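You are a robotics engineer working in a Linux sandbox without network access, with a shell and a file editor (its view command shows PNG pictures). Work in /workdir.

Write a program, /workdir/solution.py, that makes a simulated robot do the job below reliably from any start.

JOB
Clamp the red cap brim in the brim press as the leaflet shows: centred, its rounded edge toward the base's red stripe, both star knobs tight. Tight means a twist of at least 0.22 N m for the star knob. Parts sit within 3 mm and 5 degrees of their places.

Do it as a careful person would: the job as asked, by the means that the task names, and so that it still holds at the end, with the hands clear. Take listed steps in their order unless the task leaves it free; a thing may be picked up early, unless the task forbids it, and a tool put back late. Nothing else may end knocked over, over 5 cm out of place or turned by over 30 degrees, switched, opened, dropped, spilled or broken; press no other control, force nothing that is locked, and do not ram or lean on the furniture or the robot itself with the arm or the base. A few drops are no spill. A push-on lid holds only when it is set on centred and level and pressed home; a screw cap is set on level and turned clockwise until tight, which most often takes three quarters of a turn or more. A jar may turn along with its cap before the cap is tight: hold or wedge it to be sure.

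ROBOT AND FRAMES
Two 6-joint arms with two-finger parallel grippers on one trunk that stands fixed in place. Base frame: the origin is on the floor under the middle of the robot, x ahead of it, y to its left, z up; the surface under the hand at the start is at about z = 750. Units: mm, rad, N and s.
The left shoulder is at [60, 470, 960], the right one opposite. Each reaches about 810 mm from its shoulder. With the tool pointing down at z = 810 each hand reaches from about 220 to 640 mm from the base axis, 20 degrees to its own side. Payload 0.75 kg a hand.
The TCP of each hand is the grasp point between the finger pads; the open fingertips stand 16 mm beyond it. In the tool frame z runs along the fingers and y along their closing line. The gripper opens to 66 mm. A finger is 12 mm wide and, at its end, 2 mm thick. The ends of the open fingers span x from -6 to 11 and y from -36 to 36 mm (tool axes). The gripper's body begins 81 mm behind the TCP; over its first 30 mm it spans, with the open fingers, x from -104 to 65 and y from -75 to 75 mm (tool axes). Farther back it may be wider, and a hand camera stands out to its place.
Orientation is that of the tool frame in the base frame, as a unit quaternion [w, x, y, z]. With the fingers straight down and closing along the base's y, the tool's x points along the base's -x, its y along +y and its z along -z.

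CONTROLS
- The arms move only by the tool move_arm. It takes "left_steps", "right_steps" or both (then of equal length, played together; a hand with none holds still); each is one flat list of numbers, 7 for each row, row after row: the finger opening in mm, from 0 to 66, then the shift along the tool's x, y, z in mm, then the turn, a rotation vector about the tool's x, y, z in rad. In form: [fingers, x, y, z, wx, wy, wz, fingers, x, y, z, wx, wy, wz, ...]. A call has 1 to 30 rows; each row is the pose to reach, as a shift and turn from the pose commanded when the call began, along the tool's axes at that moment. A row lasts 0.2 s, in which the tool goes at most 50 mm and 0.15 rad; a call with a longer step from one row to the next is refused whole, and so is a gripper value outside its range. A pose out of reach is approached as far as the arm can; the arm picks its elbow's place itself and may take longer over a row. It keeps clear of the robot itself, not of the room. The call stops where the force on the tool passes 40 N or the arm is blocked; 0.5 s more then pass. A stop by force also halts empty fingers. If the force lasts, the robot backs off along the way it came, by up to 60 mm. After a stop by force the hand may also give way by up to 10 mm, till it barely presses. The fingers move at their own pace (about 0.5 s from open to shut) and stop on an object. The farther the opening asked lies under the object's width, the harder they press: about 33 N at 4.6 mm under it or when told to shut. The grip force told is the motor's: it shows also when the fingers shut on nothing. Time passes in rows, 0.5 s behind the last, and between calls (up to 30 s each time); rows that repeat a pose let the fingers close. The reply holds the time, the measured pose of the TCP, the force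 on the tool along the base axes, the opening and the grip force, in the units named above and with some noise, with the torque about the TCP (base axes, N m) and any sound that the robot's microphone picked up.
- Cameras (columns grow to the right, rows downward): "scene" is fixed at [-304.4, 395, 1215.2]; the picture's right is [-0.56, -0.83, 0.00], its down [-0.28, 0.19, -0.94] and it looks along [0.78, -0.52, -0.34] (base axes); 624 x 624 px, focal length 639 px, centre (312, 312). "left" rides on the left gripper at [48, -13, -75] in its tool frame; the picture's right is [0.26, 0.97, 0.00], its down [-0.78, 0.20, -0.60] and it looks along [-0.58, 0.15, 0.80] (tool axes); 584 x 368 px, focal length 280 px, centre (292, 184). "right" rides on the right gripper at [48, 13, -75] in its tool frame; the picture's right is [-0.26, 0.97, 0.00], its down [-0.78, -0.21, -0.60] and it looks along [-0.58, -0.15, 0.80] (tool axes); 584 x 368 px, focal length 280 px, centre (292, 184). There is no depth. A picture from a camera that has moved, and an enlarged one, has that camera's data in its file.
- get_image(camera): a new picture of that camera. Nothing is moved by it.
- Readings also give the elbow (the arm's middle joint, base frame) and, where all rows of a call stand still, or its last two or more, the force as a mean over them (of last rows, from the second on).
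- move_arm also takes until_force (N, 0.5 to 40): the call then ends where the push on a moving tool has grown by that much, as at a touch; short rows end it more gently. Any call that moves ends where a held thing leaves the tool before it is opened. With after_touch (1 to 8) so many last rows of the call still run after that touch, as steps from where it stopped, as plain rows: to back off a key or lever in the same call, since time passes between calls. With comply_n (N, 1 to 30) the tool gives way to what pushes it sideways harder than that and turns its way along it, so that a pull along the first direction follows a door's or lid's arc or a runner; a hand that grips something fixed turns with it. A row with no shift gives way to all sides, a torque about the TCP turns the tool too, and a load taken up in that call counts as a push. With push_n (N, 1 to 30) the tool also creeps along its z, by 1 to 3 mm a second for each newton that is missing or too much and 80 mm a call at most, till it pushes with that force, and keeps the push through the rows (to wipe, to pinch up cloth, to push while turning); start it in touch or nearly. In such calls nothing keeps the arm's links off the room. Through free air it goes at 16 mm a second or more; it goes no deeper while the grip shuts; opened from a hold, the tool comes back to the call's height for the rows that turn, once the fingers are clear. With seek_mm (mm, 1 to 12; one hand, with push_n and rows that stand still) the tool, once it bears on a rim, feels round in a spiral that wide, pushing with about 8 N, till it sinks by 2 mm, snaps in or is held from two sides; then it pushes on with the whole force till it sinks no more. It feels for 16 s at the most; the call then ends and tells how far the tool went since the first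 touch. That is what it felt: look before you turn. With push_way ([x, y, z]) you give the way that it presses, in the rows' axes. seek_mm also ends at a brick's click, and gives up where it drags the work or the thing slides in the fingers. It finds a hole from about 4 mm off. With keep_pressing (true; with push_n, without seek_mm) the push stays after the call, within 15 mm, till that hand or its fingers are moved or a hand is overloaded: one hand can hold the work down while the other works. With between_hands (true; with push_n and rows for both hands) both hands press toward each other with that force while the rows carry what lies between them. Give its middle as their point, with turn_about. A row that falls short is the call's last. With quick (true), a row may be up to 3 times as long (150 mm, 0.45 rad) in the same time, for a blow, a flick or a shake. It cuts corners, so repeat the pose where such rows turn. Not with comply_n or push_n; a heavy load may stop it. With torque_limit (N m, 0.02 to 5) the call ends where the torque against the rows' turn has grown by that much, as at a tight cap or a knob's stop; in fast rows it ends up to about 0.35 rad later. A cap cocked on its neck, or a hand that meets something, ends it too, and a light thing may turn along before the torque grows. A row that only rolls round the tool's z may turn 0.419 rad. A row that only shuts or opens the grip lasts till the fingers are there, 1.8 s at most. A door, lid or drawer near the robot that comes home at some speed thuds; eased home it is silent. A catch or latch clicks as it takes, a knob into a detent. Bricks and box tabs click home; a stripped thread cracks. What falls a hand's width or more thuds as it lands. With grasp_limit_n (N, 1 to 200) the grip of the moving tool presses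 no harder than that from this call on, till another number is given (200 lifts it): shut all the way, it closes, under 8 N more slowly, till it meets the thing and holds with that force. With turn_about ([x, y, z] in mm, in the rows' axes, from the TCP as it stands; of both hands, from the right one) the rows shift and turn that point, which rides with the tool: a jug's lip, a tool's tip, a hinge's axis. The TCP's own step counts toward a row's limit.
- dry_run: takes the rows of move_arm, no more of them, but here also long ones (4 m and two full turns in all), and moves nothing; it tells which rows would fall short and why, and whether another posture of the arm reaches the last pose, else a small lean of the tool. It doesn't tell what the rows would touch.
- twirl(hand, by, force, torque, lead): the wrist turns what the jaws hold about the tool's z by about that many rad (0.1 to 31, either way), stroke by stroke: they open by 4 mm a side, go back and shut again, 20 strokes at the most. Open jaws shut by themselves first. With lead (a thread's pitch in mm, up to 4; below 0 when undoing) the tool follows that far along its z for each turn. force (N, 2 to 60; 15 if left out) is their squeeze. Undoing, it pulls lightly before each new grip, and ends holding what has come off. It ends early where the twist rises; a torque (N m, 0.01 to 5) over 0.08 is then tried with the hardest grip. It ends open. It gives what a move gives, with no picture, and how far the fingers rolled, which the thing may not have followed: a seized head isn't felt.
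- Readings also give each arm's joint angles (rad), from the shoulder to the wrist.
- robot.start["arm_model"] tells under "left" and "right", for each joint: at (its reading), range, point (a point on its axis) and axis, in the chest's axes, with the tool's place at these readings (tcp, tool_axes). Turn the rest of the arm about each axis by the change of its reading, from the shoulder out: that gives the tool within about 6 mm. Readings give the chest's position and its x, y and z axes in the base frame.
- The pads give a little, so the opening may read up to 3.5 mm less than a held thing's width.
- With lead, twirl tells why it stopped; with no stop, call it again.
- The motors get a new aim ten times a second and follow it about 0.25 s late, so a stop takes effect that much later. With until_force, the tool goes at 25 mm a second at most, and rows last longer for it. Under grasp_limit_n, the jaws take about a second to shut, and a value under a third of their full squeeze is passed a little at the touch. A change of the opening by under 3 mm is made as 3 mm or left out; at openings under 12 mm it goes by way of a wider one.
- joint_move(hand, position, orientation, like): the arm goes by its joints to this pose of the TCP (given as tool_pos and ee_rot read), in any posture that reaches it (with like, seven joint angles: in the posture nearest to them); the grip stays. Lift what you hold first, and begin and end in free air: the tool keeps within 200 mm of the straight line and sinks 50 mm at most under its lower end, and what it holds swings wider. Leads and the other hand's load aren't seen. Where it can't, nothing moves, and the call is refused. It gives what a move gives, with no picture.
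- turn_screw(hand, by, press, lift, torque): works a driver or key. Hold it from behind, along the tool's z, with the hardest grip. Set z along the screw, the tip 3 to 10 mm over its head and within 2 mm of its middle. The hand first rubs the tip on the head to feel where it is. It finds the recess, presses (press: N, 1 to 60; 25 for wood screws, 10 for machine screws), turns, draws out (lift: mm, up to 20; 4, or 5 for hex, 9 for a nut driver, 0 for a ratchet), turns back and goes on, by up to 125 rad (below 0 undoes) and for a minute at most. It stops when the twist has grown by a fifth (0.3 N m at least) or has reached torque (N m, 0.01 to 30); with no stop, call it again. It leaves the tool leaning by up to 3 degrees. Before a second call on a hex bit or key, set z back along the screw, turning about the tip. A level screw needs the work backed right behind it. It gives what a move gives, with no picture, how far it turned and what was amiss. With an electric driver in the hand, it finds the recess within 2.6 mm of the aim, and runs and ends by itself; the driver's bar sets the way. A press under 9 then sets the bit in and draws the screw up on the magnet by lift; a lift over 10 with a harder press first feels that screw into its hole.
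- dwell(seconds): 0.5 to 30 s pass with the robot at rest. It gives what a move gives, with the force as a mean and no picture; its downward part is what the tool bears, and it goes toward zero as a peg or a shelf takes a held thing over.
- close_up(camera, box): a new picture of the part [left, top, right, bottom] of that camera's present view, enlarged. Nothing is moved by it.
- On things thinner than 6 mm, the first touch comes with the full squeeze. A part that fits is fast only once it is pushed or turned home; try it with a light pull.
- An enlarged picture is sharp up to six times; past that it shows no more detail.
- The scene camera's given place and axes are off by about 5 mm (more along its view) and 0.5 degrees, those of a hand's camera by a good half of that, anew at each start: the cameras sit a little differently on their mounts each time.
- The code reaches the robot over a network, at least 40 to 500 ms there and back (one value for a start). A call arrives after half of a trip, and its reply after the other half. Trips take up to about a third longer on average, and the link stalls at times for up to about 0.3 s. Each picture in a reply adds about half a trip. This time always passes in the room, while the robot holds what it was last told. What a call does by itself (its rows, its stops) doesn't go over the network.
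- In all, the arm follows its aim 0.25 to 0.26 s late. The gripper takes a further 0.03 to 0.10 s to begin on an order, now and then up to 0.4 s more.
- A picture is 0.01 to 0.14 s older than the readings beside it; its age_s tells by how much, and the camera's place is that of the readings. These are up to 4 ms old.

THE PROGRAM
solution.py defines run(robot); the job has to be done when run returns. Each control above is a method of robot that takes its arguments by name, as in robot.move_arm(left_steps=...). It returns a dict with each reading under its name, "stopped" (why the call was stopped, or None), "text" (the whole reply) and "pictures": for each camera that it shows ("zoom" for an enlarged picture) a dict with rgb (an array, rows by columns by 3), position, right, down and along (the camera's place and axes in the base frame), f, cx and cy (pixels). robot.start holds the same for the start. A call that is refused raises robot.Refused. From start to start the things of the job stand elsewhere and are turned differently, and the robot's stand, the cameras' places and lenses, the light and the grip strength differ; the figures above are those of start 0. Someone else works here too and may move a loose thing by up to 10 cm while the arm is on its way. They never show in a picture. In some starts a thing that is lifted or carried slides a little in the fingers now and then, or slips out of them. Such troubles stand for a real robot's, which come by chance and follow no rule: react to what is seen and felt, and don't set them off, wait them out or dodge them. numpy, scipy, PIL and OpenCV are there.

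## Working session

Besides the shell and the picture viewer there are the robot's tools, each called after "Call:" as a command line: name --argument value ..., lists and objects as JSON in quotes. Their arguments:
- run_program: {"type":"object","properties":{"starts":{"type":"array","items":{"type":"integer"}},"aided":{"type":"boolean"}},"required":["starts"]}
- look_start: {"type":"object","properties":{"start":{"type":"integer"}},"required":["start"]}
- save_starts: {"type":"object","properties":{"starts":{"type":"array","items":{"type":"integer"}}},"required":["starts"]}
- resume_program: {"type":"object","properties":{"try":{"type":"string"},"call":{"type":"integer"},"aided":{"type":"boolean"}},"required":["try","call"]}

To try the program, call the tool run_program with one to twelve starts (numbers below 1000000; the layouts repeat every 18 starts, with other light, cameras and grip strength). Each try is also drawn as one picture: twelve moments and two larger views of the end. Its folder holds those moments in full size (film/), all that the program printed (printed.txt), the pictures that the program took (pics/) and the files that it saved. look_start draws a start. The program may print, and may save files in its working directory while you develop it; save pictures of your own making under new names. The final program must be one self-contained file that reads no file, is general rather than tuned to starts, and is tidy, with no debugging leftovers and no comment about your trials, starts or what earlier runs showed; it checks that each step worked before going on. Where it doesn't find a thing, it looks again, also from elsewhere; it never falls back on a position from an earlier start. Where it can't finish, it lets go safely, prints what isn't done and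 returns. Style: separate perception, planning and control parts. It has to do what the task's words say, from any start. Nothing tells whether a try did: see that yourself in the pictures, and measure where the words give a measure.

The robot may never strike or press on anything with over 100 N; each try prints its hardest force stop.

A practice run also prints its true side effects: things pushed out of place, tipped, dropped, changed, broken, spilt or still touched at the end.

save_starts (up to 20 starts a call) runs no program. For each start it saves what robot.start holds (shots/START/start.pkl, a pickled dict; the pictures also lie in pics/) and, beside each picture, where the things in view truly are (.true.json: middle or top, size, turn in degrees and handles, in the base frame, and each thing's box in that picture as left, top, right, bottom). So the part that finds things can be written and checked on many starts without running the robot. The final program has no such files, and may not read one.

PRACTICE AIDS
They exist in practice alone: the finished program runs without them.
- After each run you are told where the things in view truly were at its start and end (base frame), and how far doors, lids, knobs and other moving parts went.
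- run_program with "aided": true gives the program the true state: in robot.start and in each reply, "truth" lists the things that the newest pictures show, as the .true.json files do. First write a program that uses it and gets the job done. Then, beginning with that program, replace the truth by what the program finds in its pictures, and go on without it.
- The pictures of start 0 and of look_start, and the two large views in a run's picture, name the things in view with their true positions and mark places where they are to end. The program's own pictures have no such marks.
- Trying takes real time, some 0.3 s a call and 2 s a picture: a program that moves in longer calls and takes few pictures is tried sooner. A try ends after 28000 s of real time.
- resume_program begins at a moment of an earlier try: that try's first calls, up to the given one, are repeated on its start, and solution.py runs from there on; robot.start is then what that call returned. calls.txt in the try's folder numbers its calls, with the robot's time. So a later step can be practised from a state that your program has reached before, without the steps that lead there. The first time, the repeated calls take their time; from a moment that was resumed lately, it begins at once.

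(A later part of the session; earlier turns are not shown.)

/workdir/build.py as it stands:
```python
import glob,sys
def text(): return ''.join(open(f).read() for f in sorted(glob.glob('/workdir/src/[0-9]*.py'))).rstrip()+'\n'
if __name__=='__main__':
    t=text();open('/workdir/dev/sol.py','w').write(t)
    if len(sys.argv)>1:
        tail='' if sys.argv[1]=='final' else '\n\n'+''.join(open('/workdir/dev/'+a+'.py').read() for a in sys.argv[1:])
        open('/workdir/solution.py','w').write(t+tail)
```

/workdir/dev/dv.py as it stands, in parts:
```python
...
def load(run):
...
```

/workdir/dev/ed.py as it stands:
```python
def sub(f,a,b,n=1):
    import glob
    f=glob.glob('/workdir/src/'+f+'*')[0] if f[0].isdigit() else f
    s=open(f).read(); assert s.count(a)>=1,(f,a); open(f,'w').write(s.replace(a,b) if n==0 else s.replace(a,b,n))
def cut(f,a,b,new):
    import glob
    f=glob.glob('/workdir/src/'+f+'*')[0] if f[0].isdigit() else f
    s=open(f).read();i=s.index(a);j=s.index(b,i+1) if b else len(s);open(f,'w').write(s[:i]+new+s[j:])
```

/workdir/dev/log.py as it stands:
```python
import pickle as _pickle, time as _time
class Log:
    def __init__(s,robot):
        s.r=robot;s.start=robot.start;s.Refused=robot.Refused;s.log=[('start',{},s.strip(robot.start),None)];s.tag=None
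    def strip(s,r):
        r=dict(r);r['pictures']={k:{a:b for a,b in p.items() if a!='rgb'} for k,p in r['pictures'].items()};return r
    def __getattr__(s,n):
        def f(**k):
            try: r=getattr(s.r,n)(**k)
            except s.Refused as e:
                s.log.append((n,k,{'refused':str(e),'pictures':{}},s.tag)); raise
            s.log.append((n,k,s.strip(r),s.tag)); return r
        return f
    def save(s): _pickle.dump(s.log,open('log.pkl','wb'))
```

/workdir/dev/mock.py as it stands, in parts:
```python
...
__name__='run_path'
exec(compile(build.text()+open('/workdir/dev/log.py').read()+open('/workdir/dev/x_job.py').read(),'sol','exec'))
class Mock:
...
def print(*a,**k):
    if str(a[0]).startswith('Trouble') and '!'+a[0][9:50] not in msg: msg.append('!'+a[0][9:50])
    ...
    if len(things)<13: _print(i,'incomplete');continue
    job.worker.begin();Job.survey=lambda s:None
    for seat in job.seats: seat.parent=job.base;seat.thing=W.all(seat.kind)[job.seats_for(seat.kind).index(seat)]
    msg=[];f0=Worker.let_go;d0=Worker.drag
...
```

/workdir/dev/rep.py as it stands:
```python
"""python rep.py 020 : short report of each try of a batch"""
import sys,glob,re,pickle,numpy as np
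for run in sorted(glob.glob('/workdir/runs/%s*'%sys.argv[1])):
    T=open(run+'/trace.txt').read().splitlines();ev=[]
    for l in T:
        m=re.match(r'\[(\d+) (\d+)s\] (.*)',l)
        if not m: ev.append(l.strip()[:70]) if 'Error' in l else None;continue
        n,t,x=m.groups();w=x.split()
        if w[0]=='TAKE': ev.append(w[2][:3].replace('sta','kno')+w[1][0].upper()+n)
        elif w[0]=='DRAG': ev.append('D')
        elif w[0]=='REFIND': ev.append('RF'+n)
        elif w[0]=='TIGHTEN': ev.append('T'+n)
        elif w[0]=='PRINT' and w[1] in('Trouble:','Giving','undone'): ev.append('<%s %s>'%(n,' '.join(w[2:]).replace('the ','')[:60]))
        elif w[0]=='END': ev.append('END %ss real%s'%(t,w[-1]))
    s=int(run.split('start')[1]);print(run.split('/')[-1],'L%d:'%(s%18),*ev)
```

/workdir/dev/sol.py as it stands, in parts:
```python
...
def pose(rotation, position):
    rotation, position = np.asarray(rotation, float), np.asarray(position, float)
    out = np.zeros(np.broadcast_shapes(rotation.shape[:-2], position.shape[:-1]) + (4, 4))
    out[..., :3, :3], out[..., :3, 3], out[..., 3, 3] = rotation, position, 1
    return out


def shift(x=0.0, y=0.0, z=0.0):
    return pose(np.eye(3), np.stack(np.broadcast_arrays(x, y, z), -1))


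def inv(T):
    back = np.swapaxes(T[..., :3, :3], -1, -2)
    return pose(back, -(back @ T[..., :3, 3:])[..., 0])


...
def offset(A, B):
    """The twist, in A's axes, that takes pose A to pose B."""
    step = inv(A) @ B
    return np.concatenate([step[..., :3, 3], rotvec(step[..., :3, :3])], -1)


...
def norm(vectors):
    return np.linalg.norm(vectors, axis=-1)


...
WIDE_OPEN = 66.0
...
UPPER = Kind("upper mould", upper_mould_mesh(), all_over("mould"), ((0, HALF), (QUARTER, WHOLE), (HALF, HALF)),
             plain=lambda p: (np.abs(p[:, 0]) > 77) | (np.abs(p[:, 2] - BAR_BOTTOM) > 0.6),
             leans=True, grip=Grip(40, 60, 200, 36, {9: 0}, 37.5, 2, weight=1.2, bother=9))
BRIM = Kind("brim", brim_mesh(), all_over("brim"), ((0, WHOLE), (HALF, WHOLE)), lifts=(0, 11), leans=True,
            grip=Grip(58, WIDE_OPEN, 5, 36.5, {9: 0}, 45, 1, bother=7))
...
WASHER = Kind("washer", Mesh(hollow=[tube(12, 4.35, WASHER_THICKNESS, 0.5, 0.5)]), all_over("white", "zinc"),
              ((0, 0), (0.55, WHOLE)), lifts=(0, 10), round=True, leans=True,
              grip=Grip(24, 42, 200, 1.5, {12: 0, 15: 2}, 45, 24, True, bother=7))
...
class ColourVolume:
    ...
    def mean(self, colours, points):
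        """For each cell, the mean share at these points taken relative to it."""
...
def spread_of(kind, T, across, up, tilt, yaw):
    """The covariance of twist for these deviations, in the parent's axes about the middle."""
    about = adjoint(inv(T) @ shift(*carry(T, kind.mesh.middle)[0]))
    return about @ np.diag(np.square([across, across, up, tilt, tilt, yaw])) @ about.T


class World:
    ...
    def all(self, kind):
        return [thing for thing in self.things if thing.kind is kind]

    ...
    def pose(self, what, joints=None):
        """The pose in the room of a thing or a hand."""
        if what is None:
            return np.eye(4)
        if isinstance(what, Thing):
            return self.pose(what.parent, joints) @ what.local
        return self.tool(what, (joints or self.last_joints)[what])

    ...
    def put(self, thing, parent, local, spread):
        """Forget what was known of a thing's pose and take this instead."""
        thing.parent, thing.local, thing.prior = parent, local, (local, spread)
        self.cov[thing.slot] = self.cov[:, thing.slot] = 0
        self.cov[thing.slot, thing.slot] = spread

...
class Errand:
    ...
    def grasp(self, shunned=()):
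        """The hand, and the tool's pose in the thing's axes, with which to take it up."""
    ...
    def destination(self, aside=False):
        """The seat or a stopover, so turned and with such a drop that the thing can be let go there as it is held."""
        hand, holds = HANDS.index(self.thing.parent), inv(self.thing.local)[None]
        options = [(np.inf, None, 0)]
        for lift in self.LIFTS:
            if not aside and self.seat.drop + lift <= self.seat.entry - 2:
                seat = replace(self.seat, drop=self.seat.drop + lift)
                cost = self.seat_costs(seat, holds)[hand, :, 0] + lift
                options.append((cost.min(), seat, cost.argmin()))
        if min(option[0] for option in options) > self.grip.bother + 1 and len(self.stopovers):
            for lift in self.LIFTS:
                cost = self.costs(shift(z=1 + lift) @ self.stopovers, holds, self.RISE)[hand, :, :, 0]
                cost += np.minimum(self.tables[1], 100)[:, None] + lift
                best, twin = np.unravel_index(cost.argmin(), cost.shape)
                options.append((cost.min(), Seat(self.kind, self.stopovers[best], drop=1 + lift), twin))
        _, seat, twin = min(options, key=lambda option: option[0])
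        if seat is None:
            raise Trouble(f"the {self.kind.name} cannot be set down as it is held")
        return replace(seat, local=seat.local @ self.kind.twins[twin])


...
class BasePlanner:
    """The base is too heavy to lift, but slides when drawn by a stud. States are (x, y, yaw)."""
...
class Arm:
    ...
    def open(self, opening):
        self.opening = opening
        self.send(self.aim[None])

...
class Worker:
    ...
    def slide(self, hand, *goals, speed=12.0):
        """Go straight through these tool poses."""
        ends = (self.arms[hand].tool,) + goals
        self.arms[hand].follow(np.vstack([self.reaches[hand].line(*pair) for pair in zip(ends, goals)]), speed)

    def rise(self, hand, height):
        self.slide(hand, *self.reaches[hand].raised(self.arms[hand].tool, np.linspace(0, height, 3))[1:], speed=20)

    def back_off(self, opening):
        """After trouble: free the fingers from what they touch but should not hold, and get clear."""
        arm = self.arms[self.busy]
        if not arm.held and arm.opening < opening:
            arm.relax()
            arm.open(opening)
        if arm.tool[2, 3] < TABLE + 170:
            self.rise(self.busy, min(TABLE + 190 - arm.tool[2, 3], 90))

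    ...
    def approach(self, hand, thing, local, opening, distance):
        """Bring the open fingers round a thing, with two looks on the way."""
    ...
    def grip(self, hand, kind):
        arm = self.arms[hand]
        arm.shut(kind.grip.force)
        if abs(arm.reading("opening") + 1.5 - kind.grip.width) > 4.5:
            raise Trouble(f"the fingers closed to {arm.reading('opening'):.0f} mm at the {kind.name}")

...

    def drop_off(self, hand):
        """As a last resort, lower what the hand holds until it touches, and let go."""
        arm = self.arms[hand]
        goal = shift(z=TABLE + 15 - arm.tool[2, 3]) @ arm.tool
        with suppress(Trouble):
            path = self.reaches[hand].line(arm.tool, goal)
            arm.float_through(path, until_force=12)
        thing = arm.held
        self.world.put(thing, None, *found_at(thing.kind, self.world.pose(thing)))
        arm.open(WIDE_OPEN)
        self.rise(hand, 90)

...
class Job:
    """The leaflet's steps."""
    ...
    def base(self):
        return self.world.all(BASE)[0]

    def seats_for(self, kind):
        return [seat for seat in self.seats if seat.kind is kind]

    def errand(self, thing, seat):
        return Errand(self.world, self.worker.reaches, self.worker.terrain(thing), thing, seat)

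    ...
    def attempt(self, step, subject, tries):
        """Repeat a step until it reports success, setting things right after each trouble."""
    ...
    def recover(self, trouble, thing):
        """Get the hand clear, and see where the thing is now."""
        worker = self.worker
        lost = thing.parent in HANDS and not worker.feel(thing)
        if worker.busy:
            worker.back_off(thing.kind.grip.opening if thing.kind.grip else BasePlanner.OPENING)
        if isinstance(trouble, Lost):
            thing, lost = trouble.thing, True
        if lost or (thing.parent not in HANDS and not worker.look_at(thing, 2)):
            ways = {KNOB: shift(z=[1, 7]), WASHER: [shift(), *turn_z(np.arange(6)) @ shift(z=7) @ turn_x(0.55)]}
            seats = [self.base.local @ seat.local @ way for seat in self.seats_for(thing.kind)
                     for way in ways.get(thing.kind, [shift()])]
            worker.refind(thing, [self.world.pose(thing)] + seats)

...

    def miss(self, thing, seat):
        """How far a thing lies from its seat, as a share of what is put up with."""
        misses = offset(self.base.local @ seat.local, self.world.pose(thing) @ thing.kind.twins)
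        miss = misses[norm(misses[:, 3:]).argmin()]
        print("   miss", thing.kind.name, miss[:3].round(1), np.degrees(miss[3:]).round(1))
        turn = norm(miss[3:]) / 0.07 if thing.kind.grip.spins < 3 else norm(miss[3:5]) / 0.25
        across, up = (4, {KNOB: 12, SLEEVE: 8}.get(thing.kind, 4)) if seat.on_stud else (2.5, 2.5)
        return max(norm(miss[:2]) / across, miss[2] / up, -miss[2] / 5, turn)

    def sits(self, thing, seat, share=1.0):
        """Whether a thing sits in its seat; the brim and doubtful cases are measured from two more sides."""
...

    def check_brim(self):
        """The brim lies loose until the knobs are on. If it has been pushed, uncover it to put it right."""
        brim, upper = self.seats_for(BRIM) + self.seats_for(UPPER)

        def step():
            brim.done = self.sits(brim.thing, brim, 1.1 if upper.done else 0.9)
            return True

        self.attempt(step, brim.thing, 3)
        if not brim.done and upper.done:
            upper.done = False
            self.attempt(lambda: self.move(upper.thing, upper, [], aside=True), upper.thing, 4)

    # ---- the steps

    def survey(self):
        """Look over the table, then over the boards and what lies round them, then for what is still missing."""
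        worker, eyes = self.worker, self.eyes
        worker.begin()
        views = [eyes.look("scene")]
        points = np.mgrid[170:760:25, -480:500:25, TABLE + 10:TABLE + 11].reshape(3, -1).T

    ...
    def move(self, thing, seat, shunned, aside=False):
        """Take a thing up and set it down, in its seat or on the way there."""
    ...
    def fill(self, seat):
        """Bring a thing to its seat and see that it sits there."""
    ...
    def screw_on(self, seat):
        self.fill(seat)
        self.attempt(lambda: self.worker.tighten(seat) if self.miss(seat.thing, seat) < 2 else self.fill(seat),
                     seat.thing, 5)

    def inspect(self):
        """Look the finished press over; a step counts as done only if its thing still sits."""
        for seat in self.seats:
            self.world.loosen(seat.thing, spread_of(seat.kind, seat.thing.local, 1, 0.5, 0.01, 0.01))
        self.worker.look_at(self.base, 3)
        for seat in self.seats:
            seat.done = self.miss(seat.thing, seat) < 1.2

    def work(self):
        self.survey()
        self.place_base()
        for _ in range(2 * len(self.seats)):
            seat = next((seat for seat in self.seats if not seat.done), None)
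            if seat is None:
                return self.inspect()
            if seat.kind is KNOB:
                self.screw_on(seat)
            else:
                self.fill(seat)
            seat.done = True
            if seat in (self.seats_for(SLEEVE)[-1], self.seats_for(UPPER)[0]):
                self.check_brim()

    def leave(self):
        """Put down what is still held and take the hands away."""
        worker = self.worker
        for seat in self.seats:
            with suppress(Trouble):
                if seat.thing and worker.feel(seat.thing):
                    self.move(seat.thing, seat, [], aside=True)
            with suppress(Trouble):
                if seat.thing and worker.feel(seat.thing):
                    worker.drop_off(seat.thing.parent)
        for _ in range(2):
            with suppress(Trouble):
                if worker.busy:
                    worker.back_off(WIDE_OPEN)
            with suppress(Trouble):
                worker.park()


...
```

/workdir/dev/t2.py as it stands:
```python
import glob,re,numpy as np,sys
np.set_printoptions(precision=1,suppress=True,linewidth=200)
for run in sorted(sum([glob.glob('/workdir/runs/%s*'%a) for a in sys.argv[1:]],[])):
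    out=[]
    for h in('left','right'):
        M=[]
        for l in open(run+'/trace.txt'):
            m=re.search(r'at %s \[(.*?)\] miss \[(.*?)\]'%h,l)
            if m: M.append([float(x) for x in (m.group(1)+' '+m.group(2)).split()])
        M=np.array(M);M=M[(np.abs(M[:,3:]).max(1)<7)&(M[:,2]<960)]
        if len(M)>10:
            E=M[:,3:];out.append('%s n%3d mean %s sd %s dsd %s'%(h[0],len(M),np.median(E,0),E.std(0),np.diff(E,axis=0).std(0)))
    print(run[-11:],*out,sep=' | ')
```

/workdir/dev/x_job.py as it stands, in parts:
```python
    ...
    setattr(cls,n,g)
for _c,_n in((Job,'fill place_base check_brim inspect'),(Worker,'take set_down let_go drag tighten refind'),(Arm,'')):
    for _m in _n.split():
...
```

```bash
cd /workdir/dev; cat > br2.py <<'EOF'
import glob,re,numpy as np,sys,pickle
for run in sorted(sum([glob.glob('/workdir/runs/%s*'%a) for a in sys.argv[1:]],[])):
    try: log=pickle.load(open(run+'/log.pkl','rb'))
    except Exception: continue
    T={};S=[]
    for e in log:
        for t in e[2].get('truth',[]): T[t['name']]=t
        if all(n in T for n in('cap brim','press base','lower mould')):
            b=T['press base'];a=np.radians(b['yaw']);r=[]
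            for n in('cap brim','lower mould'):
                d=np.subtract(T[n]['centre'],b['centre']);r+=[d[0]*np.cos(a)+d[1]*np.sin(a),-d[0]*np.sin(a)+d[1]*np.cos(a)-5*(n[0]=='c')]
            S.append(r+b['centre'][:2])
        else: S.append([np.nan]*6)
    S=np.array(S);ev=[(int(m.group(1)),m.group(2)[0]) for m in(re.match(r'\[(\d+) .*?\] (FILL star|TIGHTEN|INSPECT)',l) for l in open(run+'/trace.txt')) if m]
    if ev and ev[-1][1]=='I': print(run[-11:],*['%s %.1f/%.1f'%(k,*S[n-6:n+3,[1,3]].mean(0)) for n,k in ev],'| x %.1f/%.1f'%tuple(S[-12:,[0,2]].mean(0)),'base moved',S[-1,4:]-S[ev[0][0],4:],sep='  ')
EOF
python br2.py 021 023 024
```

```text
021_start55  F 0.8/0.0  T 0.8/0.0  F 0.8/0.8  T 0.8/0.8  I 0.8/0.0  | x -0.8/0.0  base moved  [-4. -6.]
021_start56  F -0.7/0.1  T -2.0/-0.6  F -0.5/0.1  T 0.0/0.6  I -0.3/0.3  | x -0.7/0.0  base moved  [-24.  22.]
021_start57  F 1.3/0.0  T 1.3/0.0  F 1.3/0.9  T 1.3/0.9  I 2.2/0.9  | x -0.5/0.5  base moved  [0. 0.]
023_start66  F -1.6/0.3  T -0.6/0.7  F 0.4/0.1  T 0.4/0.8  I 0.4/1.0  | x -0.4/0.3  base moved  [0. 0.]
024_start67  F 0.6/0.8  T 0.0/-0.4  F 0.6/0.0  T 1.2/0.8  I 0.7/0.1  | x 0.9/0.0  base moved  [-6. -7.]
024_start68  F 0.6/0.0  T 1.0/0.4  F 1.9/1.4  T 1.0/0.4  I 2.0/0.0  | x -1.2/0.0  base moved  [ 0. -1.]
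024_start71  F 1.1/0.1  T -0.9/-0.9  F -0.9/0.0  T -0.9/-0.8  I -1.9/-0.8  | x -0.5/-1.1  base moved  [-1. -1.]
024_start72  F -1.4/0.5  T -1.2/0.8  F -2.3/0.0  T -2.3/-0.2  I -2.8/0.0  | x -0.1/0.0  base moved  [-3. -5.]
```

```bash
cd /workdir; cat > /tmp/e.py <<'EOF'
import sys;sys.path.insert(0,'/workdir/dev')
from ed import *
sub('65','''    def drop_off(self, hand):''','''    def centre(self, hand, local, seat):
        """Close the fingers round the thing in a seat, so that it slides sideways toward the middle."""
        thing, arm, world = seat.thing, self.arms[hand], self.world
        aside = offset(seat.local, thing.local)[1]
        place = thing.local @ shift(y=-np.clip(aside, -2, 2))
        self.approach(hand, seat.parent, place @ local, thing.kind.grip.opening, 90)
        goal = world.pose(seat.parent) @ place @ local
        for _ in range(3):
            if abs(offset(goal, arm.tool)[1]) > 0.6:
                self.rise(hand, 30)
                self.slide(hand, goal, speed=8)
        self.grip(hand, thing.kind)
        arm.open(thing.kind.grip.opening)
        world.put(thing, seat.parent, place, spread_of(thing.kind, place, 0.7, 0.5, 0.01, 0.01))
        self.rise(hand, 45)

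    def drop_off(self, hand):''')
cut('70','    def check_brim(self):','    # ---- the steps','''    def check_brim(self, slack):
        """The brim lies loose: centre it if it has crept sideways, and uncover it if it has to be laid anew."""
        brim, upper, washer = (self.seats_for(kind)[0] for kind in (BRIM, UPPER, WASHER))
        rounds = itertools.count()

        def step():
            brim.done = self.sits(brim.thing, brim, 1.1 if upper.done else 0.9) or washer.done
            if next(rounds) > 2 or not slack < abs(offset(brim.local, brim.thing.local)[1]) < 8:
                return True
            self.worker.centre(*self.errand(brim.thing, brim).grasp(), brim)
            return False

        self.attempt(step, brim.thing, 6)
        if not brim.done and upper.done:
            upper.done = False
            self.attempt(lambda: self.move(upper.thing, upper, [], aside=True), upper.thing, 4)

''')
sub('70','''        self.fill(seat)
        self.attempt(lambda: self.worker.tighten''','''        self.fill(seat)
        if seat is self.seats[-1]:
            self.check_brim(1.3)
        self.attempt(lambda: self.worker.tighten''')
sub('70','''                self.check_brim()
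''','''                self.check_brim(1.3)
''')
sub('70','''            if seat is None:
                return self.inspect()
''','''            if seat is None:
                self.check_brim(2.2)
                return self.inspect()
''')
sub('/workdir/dev/x_job.py',"take set_down let_go drag tighten refind","take set_down let_go drag tighten refind centre")
sub('/workdir/dev/x_job.py',"            Job.survey=lambda s:None\n","            Job.survey=lambda s:None;job.worker.link.arms=job.worker.arms\n")
sub('/workdir/dev/rep.py',"        elif w[0]=='DRAG'","        elif w[0]=='CENTRE': ev.append('C'+n)\n        elif w[0]=='DRAG'")
EOF
python /tmp/e.py; python build.py log x_job; cd dev; OMP_NUM_THREADS=1 python mock.py 0 13 2>&1 | grep -v "^   " | tail; cat mock.py | head -70
```

```text
0 Dr lowL14 briL14 sleR0 sleR0 uppR0 wasR0 wasR0 knoR0 T0.3 knoR0 T0.3 | 119 calls 67 pics 277s cpu 11s
13 Dl lowL0 briL0 sleR0 sleR0 uppR0 wasR0 wasR0 knoR0 T0.1 knoR0 T0.3 | 119 calls 67 pics 263s cpu 10s
"""whole job on an ideal arm, perception stubbed: python mock.py layouts.."""
import sys,os,pickle,time,glob,numpy as np,cv2
sys.path.insert(0,'/workdir');import build
os.makedirs('/tmp/mock%d'%os.getpid(),exist_ok=True);os.chdir('/tmp/mock%d'%os.getpid())
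__name__='run_path'
exec(compile(build.text()+open('/workdir/dev/log.py').read()+open('/workdir/dev/x_job.py').read(),'sol','exec'))
class Mock:
    class Refused(Exception): pass
    def __init__(s,start):
        s.start=start;s.K={h:Kinematics(start,h) for h in HANDS};s.aim={h:s.K[h].read(start) for h in HANDS};s.q=dict(s.aim);s.op={h:66 for h in HANDS};s.t=0;s.strokes=0
    def reply(s,**k):
        r=dict(clock=s.t,stopped=None,text='',pictures={},**k)
        for h in HANDS: r.update({h+'_joint angles':s.K[h].as_read(s.q[h]),h+'_tool_pos':s.K[h].tool(s.q[h])[:3,3],h+'_opening':s.op[h],h+'_ft_force':[0,0,0],h+'_wrist_torque':[0,0,.6]})
        return r
    def joint_move(s,hand,position,orientation,like):
        s.aim[hand]=s.q[hand]=s.K[hand].solve(pose(Rotation.from_quat(np.roll(orientation,-1)).as_matrix(),position));return s.reply()
    def move_arm(s,**k):
        for h in HANDS:
            if h+'_steps' in k:
                R=np.reshape(k[h+'_steps'],(-1,7));T=nudge(R[:,1:]);d=offset(np.concatenate([np.eye(4)[None],T[:-1]]),T)
                assert np.isfinite(R).all()
                if len(R)>30 or norm(d[:,:3]).max()>50 or (norm(d[:,3:])>np.where(norm(d[:,:5])<1e-3,.419,.15)).any(): raise s.Refused('step %.0f %.2f'%(norm(d[:,:3]).max(),norm(d[:,3:]).max()))
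                Q=s.K[h].solve(s.K[h].tool(s.aim[h])@T);Q=np.vstack([s.aim[h],Q]);s.aim[h]=Q[-1];s.strokes+='torque_limit' in k;arm=s.job.worker.arms[h];s.t+=.2*len(R)+.7
                if _goal[0] is not None: s.q[h]=_goal[0]
                else: s.q[h]=s.q[h]+(Q[-1]-Q[0])*np.eye(6)[5]
                if R[-1,0]>0: s.op[h]=R[-1,0]
                elif not arm.held and s.op[h]>9:
                    t=min([t for t in s.job.world.things if t.kind.grip],key=lambda t:norm(t.kind.middle_at(s.job.world.pose(t))-arm.tool[:3,3]))
                    s.op[h]=t.kind.grip.width-1.5 if norm(t.kind.middle_at(s.job.world.pose(t))-arm.tool[:3,3])<32 else 6
        return dict(s.reply(),stopped='tight' if 'torque_limit' in k and s.strokes%4==0 and not arm.held else None)
    def twirl(s,**k): return dict(s.reply(),stopped='tight',text='twist rose')
    def dwell(s,**k): return s.reply()
_goal=[None]
def _w(n):
    f=getattr(Arm,n)
    def g(s,path,*a,**k):
        _goal[0]=path[-1]
        try: f(s,path,*a,**k)
        finally: _goal[0]=None
    setattr(Arm,n,g)
_w('follow');_w('float_through')
def _tighten(s,seat):
    s.stand_on_stud(seat.thing,seat,0);c=min(s.knob_hold(h,seat.thing)[0] for h in HANDS);msg.append('T%.1f'%c);return True
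Worker.tighten=_tighten
Worker.refind=lambda s,*a:None
_st=Worker.start_thread
Worker.start_thread=lambda s,*a:_st(s,*a) or True
def print(*a,**k):
    if str(a[0]).startswith('Trouble') and '!'+a[0][9:50] not in msg: msg.append('!'+a[0][9:50])
SURVEYS=[f'009_start{i}' for i in range(18,27)]+[f'010_start{i}' for i in range(27,36)]
_pics=[0]
def _count(s,c): _pics[0]+=1
Eyes.look=_count;Eyes.digest=lambda s,v,*a,**k:{t:Fit(np.eye(4),points=50,match=1.) for t in s.world.things};Eyes.measure=lambda s,v,t,*a:Fit(np.eye(4),match=1.)
if os.environ.get('DBG'): exec(open('/workdir/dev/dbg.py').read())
for i in sys.argv[1:]:
    start=pickle.load(open('/workdir/runs/'+SURVEYS[int(i)]+'/log.pkl','rb'))[0][2]
    for c,p in start['pictures'].items(): p['rgb']=np.zeros((368,584,3),'uint8')
    M=Mock(start);robot=_R[0]=Log(M);job=M.job=Job(robot);W=job.world;t0=time.time();_pics[0]=0
    W.errors,things,job.eyes.edge=pickle.load(open(f'/workdir/dev/cal_{i}.pkl','rb'))
    for n,T in things: W.add(_KINDS[n],T,np.eye(6)*1e-4)
    job.eyes.known=np.unpackbits(np.load(f'/workdir/dev/known_{i}.npy'))[:np.prod(TABLE_GRID.shape)].reshape(TABLE_GRID.shape)>0
    if len(things)<13: _print(i,'incomplete');continue
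    job.worker.begin();Job.survey=lambda s:None
    for seat in job.seats: seat.parent=job.base;seat.thing=W.all(seat.kind)[job.seats_for(seat.kind).index(seat)]
    msg=[];f0=Worker.let_go;d0=Worker.drag
    def lg(s,t,seat):
        msg.append(t.kind.name.split()[-1 if t.kind is KNOB else 0][:3]+t.parent[0].upper()+'%d'%np.degrees(np.arccos(-s.arms[t.parent].tool[2,2]))+('' if seat.parent else '*'));W.put(t,t.parent,inv(s.arms[t.parent].tool)@shift(z=7*(t.kind is KNOB and bool(seat.parent)))@W.pose(seat.parent)@seat.local,np.eye(6));f0(s,t,seat)
    def dg(s,b,h,*a): d0(s,b,h,*a);st=state_of(W.pose(b));msg.append('D'+h[0]+('(%.0f,%.0f,%.0f)'%(st[0],st[1],np.degrees(st[2])) if os.environ.get('DBG') else ''))
    Worker.let_go,Worker.drag=lg,dg
    try: job.work();job.leave()
```

```bash
cd /workdir; cat > /tmp/e.py <<'EOF'
import sys;sys.path.insert(0,'/workdir/dev')
from ed import *
sub('65','''    def centre(self, hand, local, seat):
        """Close the fingers round the thing in a seat, so that it slides sideways toward the middle."""
        thing, arm, world = seat.thing, self.arms[hand], self.world
        aside = offset(seat.local, thing.local)[1]
        place = thing.local @ shift(y=-np.clip(aside, -2, 2))
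''','''    def centre(self, hand, local, seat, aside):
        """Close the fingers round a thing that lies so far aside in its seat, and so slide it toward the middle."""
        thing, arm, world = seat.thing, self.arms[hand], self.world
        place = inv(world.pose(seat.parent)) @ world.pose(thing) @ shift(y=-np.clip(aside, -2, 2))
''')
sub('65','''        arm = self.arms[self.busy]
        if not arm.held and arm.opening < opening:''','''        if not self.busy:
            return
        arm = self.arms[self.busy]
        if not arm.held and arm.opening < opening:''')
sub('70','''        if worker.busy:
            worker.back_off(thing.kind.grip.opening if thing.kind.grip else BasePlanner.OPENING)''','''        worker.back_off(thing.kind.grip.opening if thing.kind.grip else BasePlanner.OPENING)''')
sub('70','''                if worker.busy:
                    worker.back_off(WIDE_OPEN)''','''                worker.back_off(WIDE_OPEN)''')
sub('70','''    def miss(self, thing, seat):
        """How far a thing lies from its seat, as a share of what is put up with."""
        misses = offset(self.base.local @ seat.local, self.world.pose(thing) @ thing.kind.twins)
        miss = misses[norm(misses[:, 3:]).argmin()]
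''','''    def offset(self, thing, seat):
        """The twist from a seat to a thing."""
        twists = offset(self.base.local @ seat.local, self.world.pose(thing) @ thing.kind.twins)
        return twists[norm(twists[:, 3:]).argmin()]

    def miss(self, thing, seat):
        """How far a thing lies from its seat, as a share of what is put up with."""
        miss = self.offset(thing, seat)
''')
sub('70','''            if next(rounds) > 2 or not slack < abs(offset(brim.local, brim.thing.local)[1]) < 8:
                return True
            self.worker.centre(*self.errand(brim.thing, brim).grasp(), brim)
            return False

        self.attempt(step, brim.thing, 6)
''','''            along, aside = self.offset(brim.thing, brim)[:2]
            if next(rounds) > 2 or not slack < abs(aside) < 8 or abs(along) > 8:
                return True
            self.worker.centre(*self.errand(brim.thing, brim).grasp(), brim, aside)
            return False

        try:
            self.attempt(step, brim.thing, 6)
        except Trouble:
            self.worker.back_off(WIDE_OPEN)
''')
sub('70','''        brim, upper, washer = (self.seats_for(kind)[0] for kind in (BRIM, UPPER, WASHER))
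        rounds = itertools.count()
''','''        brim, upper, washer = (self.seats_for(kind)[0] for kind in (BRIM, UPPER, WASHER))
        brim.done, rounds = upper.done, itertools.count()
''')
EOF
python /tmp/e.py; python build.py log x_job; cd dev; OMP_NUM_THREADS=1 python mock.py 13 2>&1 | grep -v "^   " | tail
```

```text
13 Dl lowL0 briL0 sleR0 sleR0 uppR0 wasR0 wasR0 knoR0 T0.1 knoR0 T0.3 | 119 calls 67 pics 263s cpu 12s
```

Call:
run_program --starts '[76,77,78,79,80,81,82]' --aided true

```text
start 76: the program ran to its end; ended at 252 s after 83 calls; force stops 0; side effects: none; picture: runs/025_start76/film.png
truly, at the start (base frame, mm): press base middle [349.0, 113.0, 796.0], turned -112.0 degrees; lower mould middle [259.0, 390.0, 783.0], turned -146.0 degrees; cap brim middle [430.0, 365.0, 788.0], turned -90.0 degrees; upper mould middle [365.0, -195.0, 780.0], turned 0.0 degrees; stop sleeve middle [295.0, -132.0, 785.0], turned 46.0 degrees; washer middle [345.0, -75.0, 769.0], turned -90.0 degrees; stop sleeve middle [521.0, -36.0, 777.0], turned -56.0 degrees; washer middle [345.0, -130.0, 769.0], turned -90.0 degrees; star knob middle [430.0, -95.0, 771.0], turned -176.0 degrees; clamp board middle [365.0, -135.0, 761.0], turned -90.0 degrees; brim board middle [370.0, 365.0, 777.0], turned -90.0 degrees; cap brush middle [459.0, -328.0, 766.0], turned -62.0 degrees
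truly, at the end (base frame, mm): press base middle [349.0, 113.0, 796.0], turned -112.0 degrees; lower mould middle [259.0, 390.0, 783.0], turned -146.0 degrees; cap brim middle [430.0, 365.0, 788.0], turned -90.0 degrees; upper mould middle [365.0, -195.0, 780.0], turned 0.0 degrees; stop sleeve middle [295.0, -132.0, 785.0], turned 46.0 degrees; washer middle [345.0, -75.0, 769.0], turned -90.0 degrees; stop sleeve middle [521.0, -36.0, 777.0], turned -56.0 degrees; washer middle [345.0, -130.0, 769.0], turned -90.0 degrees; star knob middle [430.0, -95.0, 771.0], turned -176.0 degrees; brim board middle [370.0, 365.0, 777.0], turned -90.0 degrees; box lid middle [513.0, 608.0, 850.0], turned -88.0 degrees; lint roller roll middle [472.0, -507.0, 776.0], turned to 0.0 degrees (shut 0.0, open 360.0); cap brush middle [459.0, -328.0, 766.0], turned -62.0 degrees; lint roller middle [465.0, -558.0, 776.0], turned 82.0 degrees; baseball cap middle [544.0, 604.0, 824.0], its own corners [[415.0, 684.0, 788.0], [415.0, 541.0, 777.0], [623.0, 530.0, 810.0], [620.0, 666.0, 832.0]], 71% lying open; baseball cap middle [522.0, 614.0, 799.0], its own corners [[373.0, 680.0, 765.0], [383.0, 530.0, 763.0], [593.0, 538.0, 765.0], [650.0, 707.0, 812.0]], 68% lying open
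truly, parts that move: lint roller roll turns from 0 (shut) to 360 (open) degrees: 0 at the start, 0 to 0 on the way, 0 at the end
82 Giving up: the star knob is nowhere to be seen
83 undone ['lower mould', 'brim', 'sleeve', 'sleeve', 'upper mould', 'washer', 'washer', 'star knob', 'star knob']

start 77: the program ran to its end; ended at 1048 s after 520 calls; force stops 0; side effects: none; picture: runs/025_start77/film.png
truly, at the start (base frame, mm): press base middle [401.0, 8.0, 796.0], turned -150.0 degrees; lower mould middle [337.0, 296.0, 783.0], turned -19.0 degrees; cap brim middle [464.0, 246.0, 788.0], turned -101.0 degrees; upper mould middle [395.0, -280.0, 780.0], turned 4.0 degrees; stop sleeve middle [421.0, -194.0, 785.0], turned -128.0 degrees; washer middle [367.0, -162.0, 769.0], turned -86.0 degrees; stop sleeve middle [312.0, -239.0, 785.0], turned 11.0 degrees; washer middle [371.0, -217.0, 769.0], turned -86.0 degrees; star knob middle [282.0, -155.0, 771.0], turned 85.0 degrees; star knob middle [519.0, -170.0, 771.0], turned 154.0 degrees; brim board middle [405.0, 257.0, 777.0], turned -101.0 degrees; clamp board middle [391.0, -220.0, 761.0], turned -86.0 degrees; brim press leaflet middle [716.0, 133.0, 883.0], turned -106.0 degrees
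truly, at the end (base frame, mm): press base middle [351.0, -24.0, 796.0], turned 149.0 degrees; lower mould middle [351.0, -24.0, 789.0], turned 149.0 degrees; cap brim middle [348.0, -28.0, 798.0], turned 149.0 degrees; upper mould middle [352.0, -24.0, 810.0], turned -31.0 degrees; stop sleeve middle [255.0, 35.0, 791.0], turned -53.0 degrees; washer middle [255.0, 34.0, 833.0], turned -41.0 degrees; stop sleeve middle [447.0, -82.0, 791.0], turned -58.0 degrees; washer middle [447.0, -82.0, 833.0], turned -58.0 degrees; star knob middle [447.0, -81.0, 847.0], turned 65.0 degrees; star knob middle [255.0, 34.0, 847.0], turned -144.0 degrees; box lid middle [563.0, 508.0, 850.0], turned -88.0 degrees; baseball cap middle [594.0, 504.0, 824.0], its own corners [[465.0, 584.0, 788.0], [465.0, 441.0, 777.0], [673.0, 430.0, 810.0], [670.0, 566.0, 832.0]], 71% lying open; cap brush middle [509.0, -428.0, 766.0], turned -62.0 degrees; baseball cap middle [572.0, 514.0, 799.0], its own corners [[423.0, 580.0, 765.0], [433.0, 430.0, 763.0], [643.0, 438.0, 765.0], [700.0, 607.0, 812.0]], 68% lying open; brim board middle [405.0, 257.0, 777.0], turned -101.0 degrees; storage box middle [563.0, 508.0, 800.0], turned -88.0 degrees
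truly, parts that move: lint roller roll turns from 0 (shut) to 360 (open) degrees: 0 at the start, 0 to 0 on the way, 0 at the end
47 Trouble: the way leads out of the left arm's reach.
520 undone []

start 78: the program ran to its end; ended at 930 s after 417 calls; force stops 0; side effects: none; picture: runs/025_start78/film.png
truly, at the start (base frame, mm): press base middle [373.0, -7.0, 796.0], turned 158.0 degrees; lower mould middle [278.0, 306.0, 781.0], turned -88.0 degrees; cap brim middle [454.0, 201.0, 788.0], turned -86.0 degrees; upper mould middle [439.0, -332.0, 780.0], turned 7.0 degrees; stop sleeve middle [564.0, -227.0, 785.0], turned 70.0 degrees; washer middle [404.0, -216.0, 769.0], turned -83.0 degrees; stop sleeve middle [484.0, -219.0, 785.0], turned 97.0 degrees; washer middle [411.0, -270.0, 769.0], turned -83.0 degrees; star knob middle [304.0, -189.0, 765.0], turned -113.0 degrees; star knob middle [300.0, -286.0, 771.0], turned -140.0 degrees; brim board middle [395.0, 196.0, 777.0], turned -86.0 degrees; clamp board middle [431.0, -273.0, 761.0], turned -83.0 degrees; brim press leaflet middle [721.0, -120.0, 883.0], turned -93.0 degrees; cap brush middle [509.0, -478.0, 766.0], turned -62.0 degrees
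truly, at the end (base frame, mm): press base middle [360.0, -50.0, 796.0], turned 141.0 degrees; lower mould middle [359.0, -50.0, 789.0], turned 142.0 degrees; cap brim middle [355.0, -54.0, 798.0], turned 142.0 degrees; upper mould middle [359.0, -50.0, 810.0], turned -38.0 degrees; stop sleeve middle [447.0, -120.0, 791.0], turned 137.0 degrees; washer middle [447.0, -121.0, 833.0], turned -18.0 degrees; stop sleeve middle [272.0, 20.0, 791.0], turned 119.0 degrees; washer middle [273.0, 19.0, 833.0], turned -46.0 degrees; star knob middle [447.0, -120.0, 847.0], turned -48.0 degrees; star knob middle [272.0, 20.0, 847.0], turned -136.0 degrees; box lid middle [563.0, 458.0, 850.0], turned -88.0 degrees; baseball cap middle [594.0, 455.0, 824.0], its own corners [[465.0, 534.0, 788.0], [465.0, 391.0, 777.0], [673.0, 380.0, 810.0], [670.0, 516.0, 832.0]], 71% lying open; baseball cap middle [572.0, 464.0, 799.0], its own corners [[423.0, 530.0, 765.0], [433.0, 380.0, 763.0], [643.0, 388.0, 765.0], [700.0, 557.0, 812.0]], 68% lying open; baseball cap middle [569.0, 464.0, 796.0], its own corners [[433.0, 536.0, 756.0], [439.0, 382.0, 756.0], [647.0, 403.0, 764.0], [648.0, 539.0, 766.0]], 70% lying open; cap brush middle [509.0, -478.0, 766.0], turned -62.0 degrees; clamp board middle [431.0, -273.0, 761.0], turned -83.0 degrees
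truly, parts that move: lint roller roll turns from 0 (shut) to 360 (open) degrees: 0 at the start, 0 to 0 on the way, 0 at the end
417 undone []

start 79: the program ran to its end; ended at 1110 s after 532 calls; force stops 0; side effects: none; picture: runs/025_start79/film.png
truly, at the start (base frame, mm): press base middle [560.0, 68.0, 796.0], turned -115.0 degrees; lower mould middle [385.0, 303.0, 783.0], turned 70.0 degrees; cap brim middle [542.0, 322.0, 788.0], turned -92.0 degrees; upper mould middle [463.0, -248.0, 780.0], turned 1.0 degrees; stop sleeve middle [480.0, -161.0, 785.0], turned -14.0 degrees; washer middle [442.0, -128.0, 769.0], turned -89.0 degrees; stop sleeve middle [566.0, -192.0, 785.0], turned -143.0 degrees; washer middle [442.0, -183.0, 769.0], turned -89.0 degrees; star knob middle [272.0, -118.0, 763.0], turned 46.0 degrees; star knob middle [327.0, -184.0, 771.0], turned 130.0 degrees; clamp board middle [463.0, -188.0, 761.0], turned -89.0 degrees
truly, at the end (base frame, mm): press base middle [350.0, 53.0, 796.0], turned -71.0 degrees; lower mould middle [350.0, 53.0, 789.0], turned 109.0 degrees; cap brim middle [354.0, 55.0, 798.0], turned -71.0 degrees; upper mould middle [350.0, 53.0, 810.0], turned 109.0 degrees; stop sleeve middle [386.0, -53.0, 791.0], turned -124.0 degrees; washer middle [386.0, -53.0, 833.0], turned -41.0 degrees; star knob middle [386.0, -53.0, 847.0], turned -22.0 degrees; star knob middle [314.0, 160.0, 847.0], turned -81.0 degrees; brim board middle [482.0, 325.0, 777.0], turned -92.0 degrees; box lid middle [613.0, 558.0, 850.0], turned -88.0 degrees; cap brush middle [559.0, -378.0, 766.0], turned -62.0 degrees; baseball cap middle [644.0, 555.0, 824.0], its own corners [[515.0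, 634.0, 788.0], [515.0, 491.0, 777.0], [723.0, 480.0, 810.0], [720.0, 616.0, 832.0]], 71% lying open; lint roller roll middle [572.0, -557.0, 776.0], turned to 0.0 degrees (shut 0.0, open 360.0); baseball cap middle [622.0, 564.0, 799.0], its own corners [[473.0, 630.0, 765.0], [483.0, 480.0, 763.0], [693.0, 488.0, 765.0], [750.0, 657.0, 812.0]], 68% lying open; baseball cap middle [619.0, 564.0, 796.0], its own corners [[483.0, 636.0, 756.0], [489.0, 482.0, 756.0], [697.0, 503.0, 764.0], [698.0, 639.0, 766.0]], 70% lying open
truly, parts that move: lint roller roll turns from 0 (shut) to 360 (open) degrees: 0 at the start, 0 to 0 on the way, 0 at the end
532 undone []

start 80: the program ran to its end; ended at 1027 s after 500 calls; force stops 0; side effects: none; picture: runs/025_start80/film.png
truly, at the start (base frame, mm): press base middle [494.0, -26.0, 796.0], turned -165.0 degrees; lower mould middle [340.0, 217.0, 783.0], turned -44.0 degrees; cap brim middle [520.0, 207.0, 788.0], turned -88.0 degrees; upper mould middle [471.0, -334.0, 780.0], turned -4.0 degrees; stop sleeve middle [596.0, -155.0, 760.0], turned 178.0 degrees; washer middle [459.0, -213.0, 769.0], turned -94.0 degrees; stop sleeve middle [307.0, -199.0, 777.0], turned 9.0 degrees; washer middle [455.0, -268.0, 769.0], turned -94.0 degrees; star knob middle [379.0, -208.0, 771.0], turned -94.0 degrees; star knob middle [676.0, -285.0, 763.0], turned 13.0 degrees; brim board middle [460.0, 205.0, 777.0], turned -88.0 degrees; clamp board middle [475.0, -274.0, 761.0], turned -94.0 degrees
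truly, at the end (base frame, mm): press base middle [395.0, -82.0, 796.0], turned 138.0 degrees; lower mould middle [395.0, -83.0, 789.0], turned -42.0 degrees; cap brim middle [391.0, -87.0, 798.0], turned 138.0 degrees; upper mould middle [395.0, -83.0, 810.0], turned 138.0 degrees; stop sleeve middle [312.0, -7.0, 791.0], turned -33.0 degrees; washer middle [478.0, -158.0, 833.0], turned -120.0 degrees; stop sleeve middle [477.0, -158.0, 791.0], turned 58.0 degrees; washer middle [312.0, -7.0, 833.0], turned -41.0 degrees; star knob middle [312.0, -7.0, 847.0], turned -39.0 degrees; star knob middle [478.0, -158.0, 847.0], turned 88.0 degrees; box lid middle [613.0, 458.0, 850.0], turned -88.0 degrees; clamp board middle [471.0, -290.0, 761.0], turned -92.0 degrees; baseball cap middle [644.0, 454.0, 824.0], its own corners [[515.0, 534.0, 788.0], [515.0, 391.0, 777.0], [723.0, 380.0, 810.0], [720.0, 516.0, 832.0]], 71% lying open; baseball cap middle [622.0, 464.0, 799.0], its own corners [[473.0, 530.0, 765.0], [483.0, 380.0, 763.0], [693.0, 388.0, 765.0], [750.0, 557.0, 812.0]], 68% lying open; baseball cap middle [619.0, 464.0, 796.0], its own corners [[483.0, 536.0, 756.0], [489.0, 382.0, 756.0], [697.0, 403.0, 764.0], [698.0, 538.0, 766.0]], 70% lying open; cap brush middle [559.0, -478.0, 766.0], turned -62.0 degrees
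truly, parts that move: lint roller roll turns from 0 (shut) to 360 (open) degrees: 0 at the start, 0 to 0 on the way, 0 at the end
500 undone []

start 81: the program ran to its end; ended at 844 s after 420 calls; force stops 0; side effects: none; picture: runs/025_start81/film.png
truly, at the start (base frame, mm): press base middle [442.0, 23.0, 796.0], turned -76.0 degrees; lower mould middle [246.0, 216.0, 783.0], turned 93.0 degrees; cap brim middle [408.0, 269.0, 788.0], turned -94.0 degrees; upper mould middle [432.0, -296.0, 776.0], turned 178.0 degrees; stop sleeve middle [523.0, -172.0, 777.0], turned 38.0 degrees; washer middle [333.0, -169.0, 769.0], turned -92.0 degrees; stop sleeve middle [227.0, -166.0, 785.0], turned -6.0 degrees; washer middle [330.0, -224.0, 769.0], turned -92.0 degrees; star knob middle [402.0, -177.0, 771.0], turned -171.0 degrees; clamp board middle [350.0, -230.0, 761.0], turned -92.0 degrees; brim board middle [348.0, 273.0, 777.0], turned -94.0 degrees; brim press leaflet middle [704.0, 8.0, 883.0], turned -101.0 degrees
truly, at the end (base frame, mm): press base middle [349.0, -24.0, 796.0], turned -31.0 degrees; lower mould middle [349.0, -25.0, 789.0], turned 149.0 degrees; cap brim middle [351.0, -21.0, 798.0], turned -31.0 degrees; upper mould middle [349.0, -25.0, 810.0], turned 149.0 degrees; stop sleeve middle [252.0, 34.0, 791.0], turned 67.0 degrees; washer middle [253.0, 33.0, 833.0], turned -93.0 degrees; stop sleeve middle [444.0, -82.0, 791.0], turned -7.0 degrees; washer middle [445.0, -82.0, 833.0], turned -121.0 degrees; star knob middle [445.0, -82.0, 847.0], turned 165.0 degrees; star knob middle [253.0, 34.0, 847.0], turned -159.0 degrees; box lid middle [513.0, 508.0, 850.0], turned -88.0 degrees; baseball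 cap middle [544.0, 504.0, 824.0], its own corners [[415.0, 584.0, 788.0], [415.0, 441.0, 777.0], [623.0, 430.0, 810.0], [620.0, 566.0, 832.0]], 71% lying open; baseball cap middle [522.0, 514.0, 799.0], its own corners [[373.0, 580.0, 765.0], [383.0, 430.0, 763.0], [593.0, 438.0, 765.0], [650.0, 607.0, 812.0]], 68% lying open; cap brush middle [459.0, -428.0, 766.0], turned -62.0 degrees; baseball cap middle [519.0, 514.0, 796.0], its own corners [[383.0, 586.0, 756.0], [389.0, 432.0, 756.0], [597.0, 453.0, 764.0], [598.0, 589.0, 766.0]], 70% lying open; storage box middle [513.0, 508.0, 800.0], turned -88.0 degrees
truly, parts that move: lint roller roll turns from 0 (shut) to 360 (open) degrees: 0 at the start, 0 to 0 on the way, 0 at the end
420 undone []

start 82: the program ran to its end; ended at 1111 s after 521 calls; force stops 0; side effects: none; picture: runs/025_start82/film.png
truly, at the start (base frame, mm): press base middle [447.0, 76.0, 796.0], turned 152.0 degrees; lower mould middle [384.0, 285.0, 783.0], turned 45.0 degrees; cap brim middle [530.0, 312.0, 788.0], turned -96.0 degrees; upper mould middle [446.0, -223.0, 780.0], turned 4.0 degrees; stop sleeve middle [379.0, -107.0, 785.0], turned -73.0 degrees; washer middle [419.0, -104.0, 769.0], turned -86.0 degrees; stop sleeve middle [615.0, -96.0, 760.0], turned 94.0 degrees; washer middle [422.0, -159.0, 769.0], turned -86.0 degrees; star knob middle [316.0, -107.0, 771.0], turned 16.0 degrees; star knob middle [342.0, -164.0, 771.0], turned -86.0 degrees; clamp board middle [443.0, -163.0, 761.0], turned -86.0 degrees; brim board middle [470.0, 319.0, 777.0], turned -96.0 degrees
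truly, at the end (base frame, mm): press base middle [405.0, 71.0, 796.0], turned -139.0 degrees; lower mould middle [405.0, 70.0, 789.0], turned 41.0 degrees; cap brim middle [408.0, 67.0, 798.0], turned -139.0 degrees; upper mould middle [404.0, 71.0, 810.0], turned 41.0 degrees; stop sleeve middle [320.0, -2.0, 791.0], turned -49.0 degrees; washer middle [490.0, 144.0, 833.0], turned -101.0 degrees; stop sleeve middle [490.0, 144.0, 791.0], turned -159.0 degrees; washer middle [320.0, -2.0, 833.0], turned -43.0 degrees; star knob middle [320.0, -2.0, 847.0], turned 8.0 degrees; star knob middle [490.0, 144.0, 847.0], turned -43.0 degrees; brim board middle [471.0, 318.0, 777.0], turned -96.0 degrees; box lid middle [613.0, 558.0, 850.0], turned -88.0 degrees; cap brush middle [559.0, -378.0, 766.0], turned -62.0 degrees; baseball cap middle [644.0, 554.0, 824.0], its own corners [[515.0, 634.0, 788.0], [515.0, 491.0, 777.0], [723.0, 480.0, 810.0], [720.0, 616.0, 832.0]], 71% lying open; lint roller roll middle [572.0, -557.0, 776.0], turned to 0.0 degrees (shut 0.0, open 360.0); baseball cap middle [622.0, 564.0, 799.0], its own corners [[473.0, 630.0, 765.0], [483.0, 480.0, 763.0], [693.0, 488.0, 765.0], [750.0, 657.0, 812.0]], 68% lying open
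truly, parts that move: lint roller roll turns from 0 (shut) to 360 (open) degrees: 0 at the start, 0 to 0 on the way, 0 at the end
521 undone []
```

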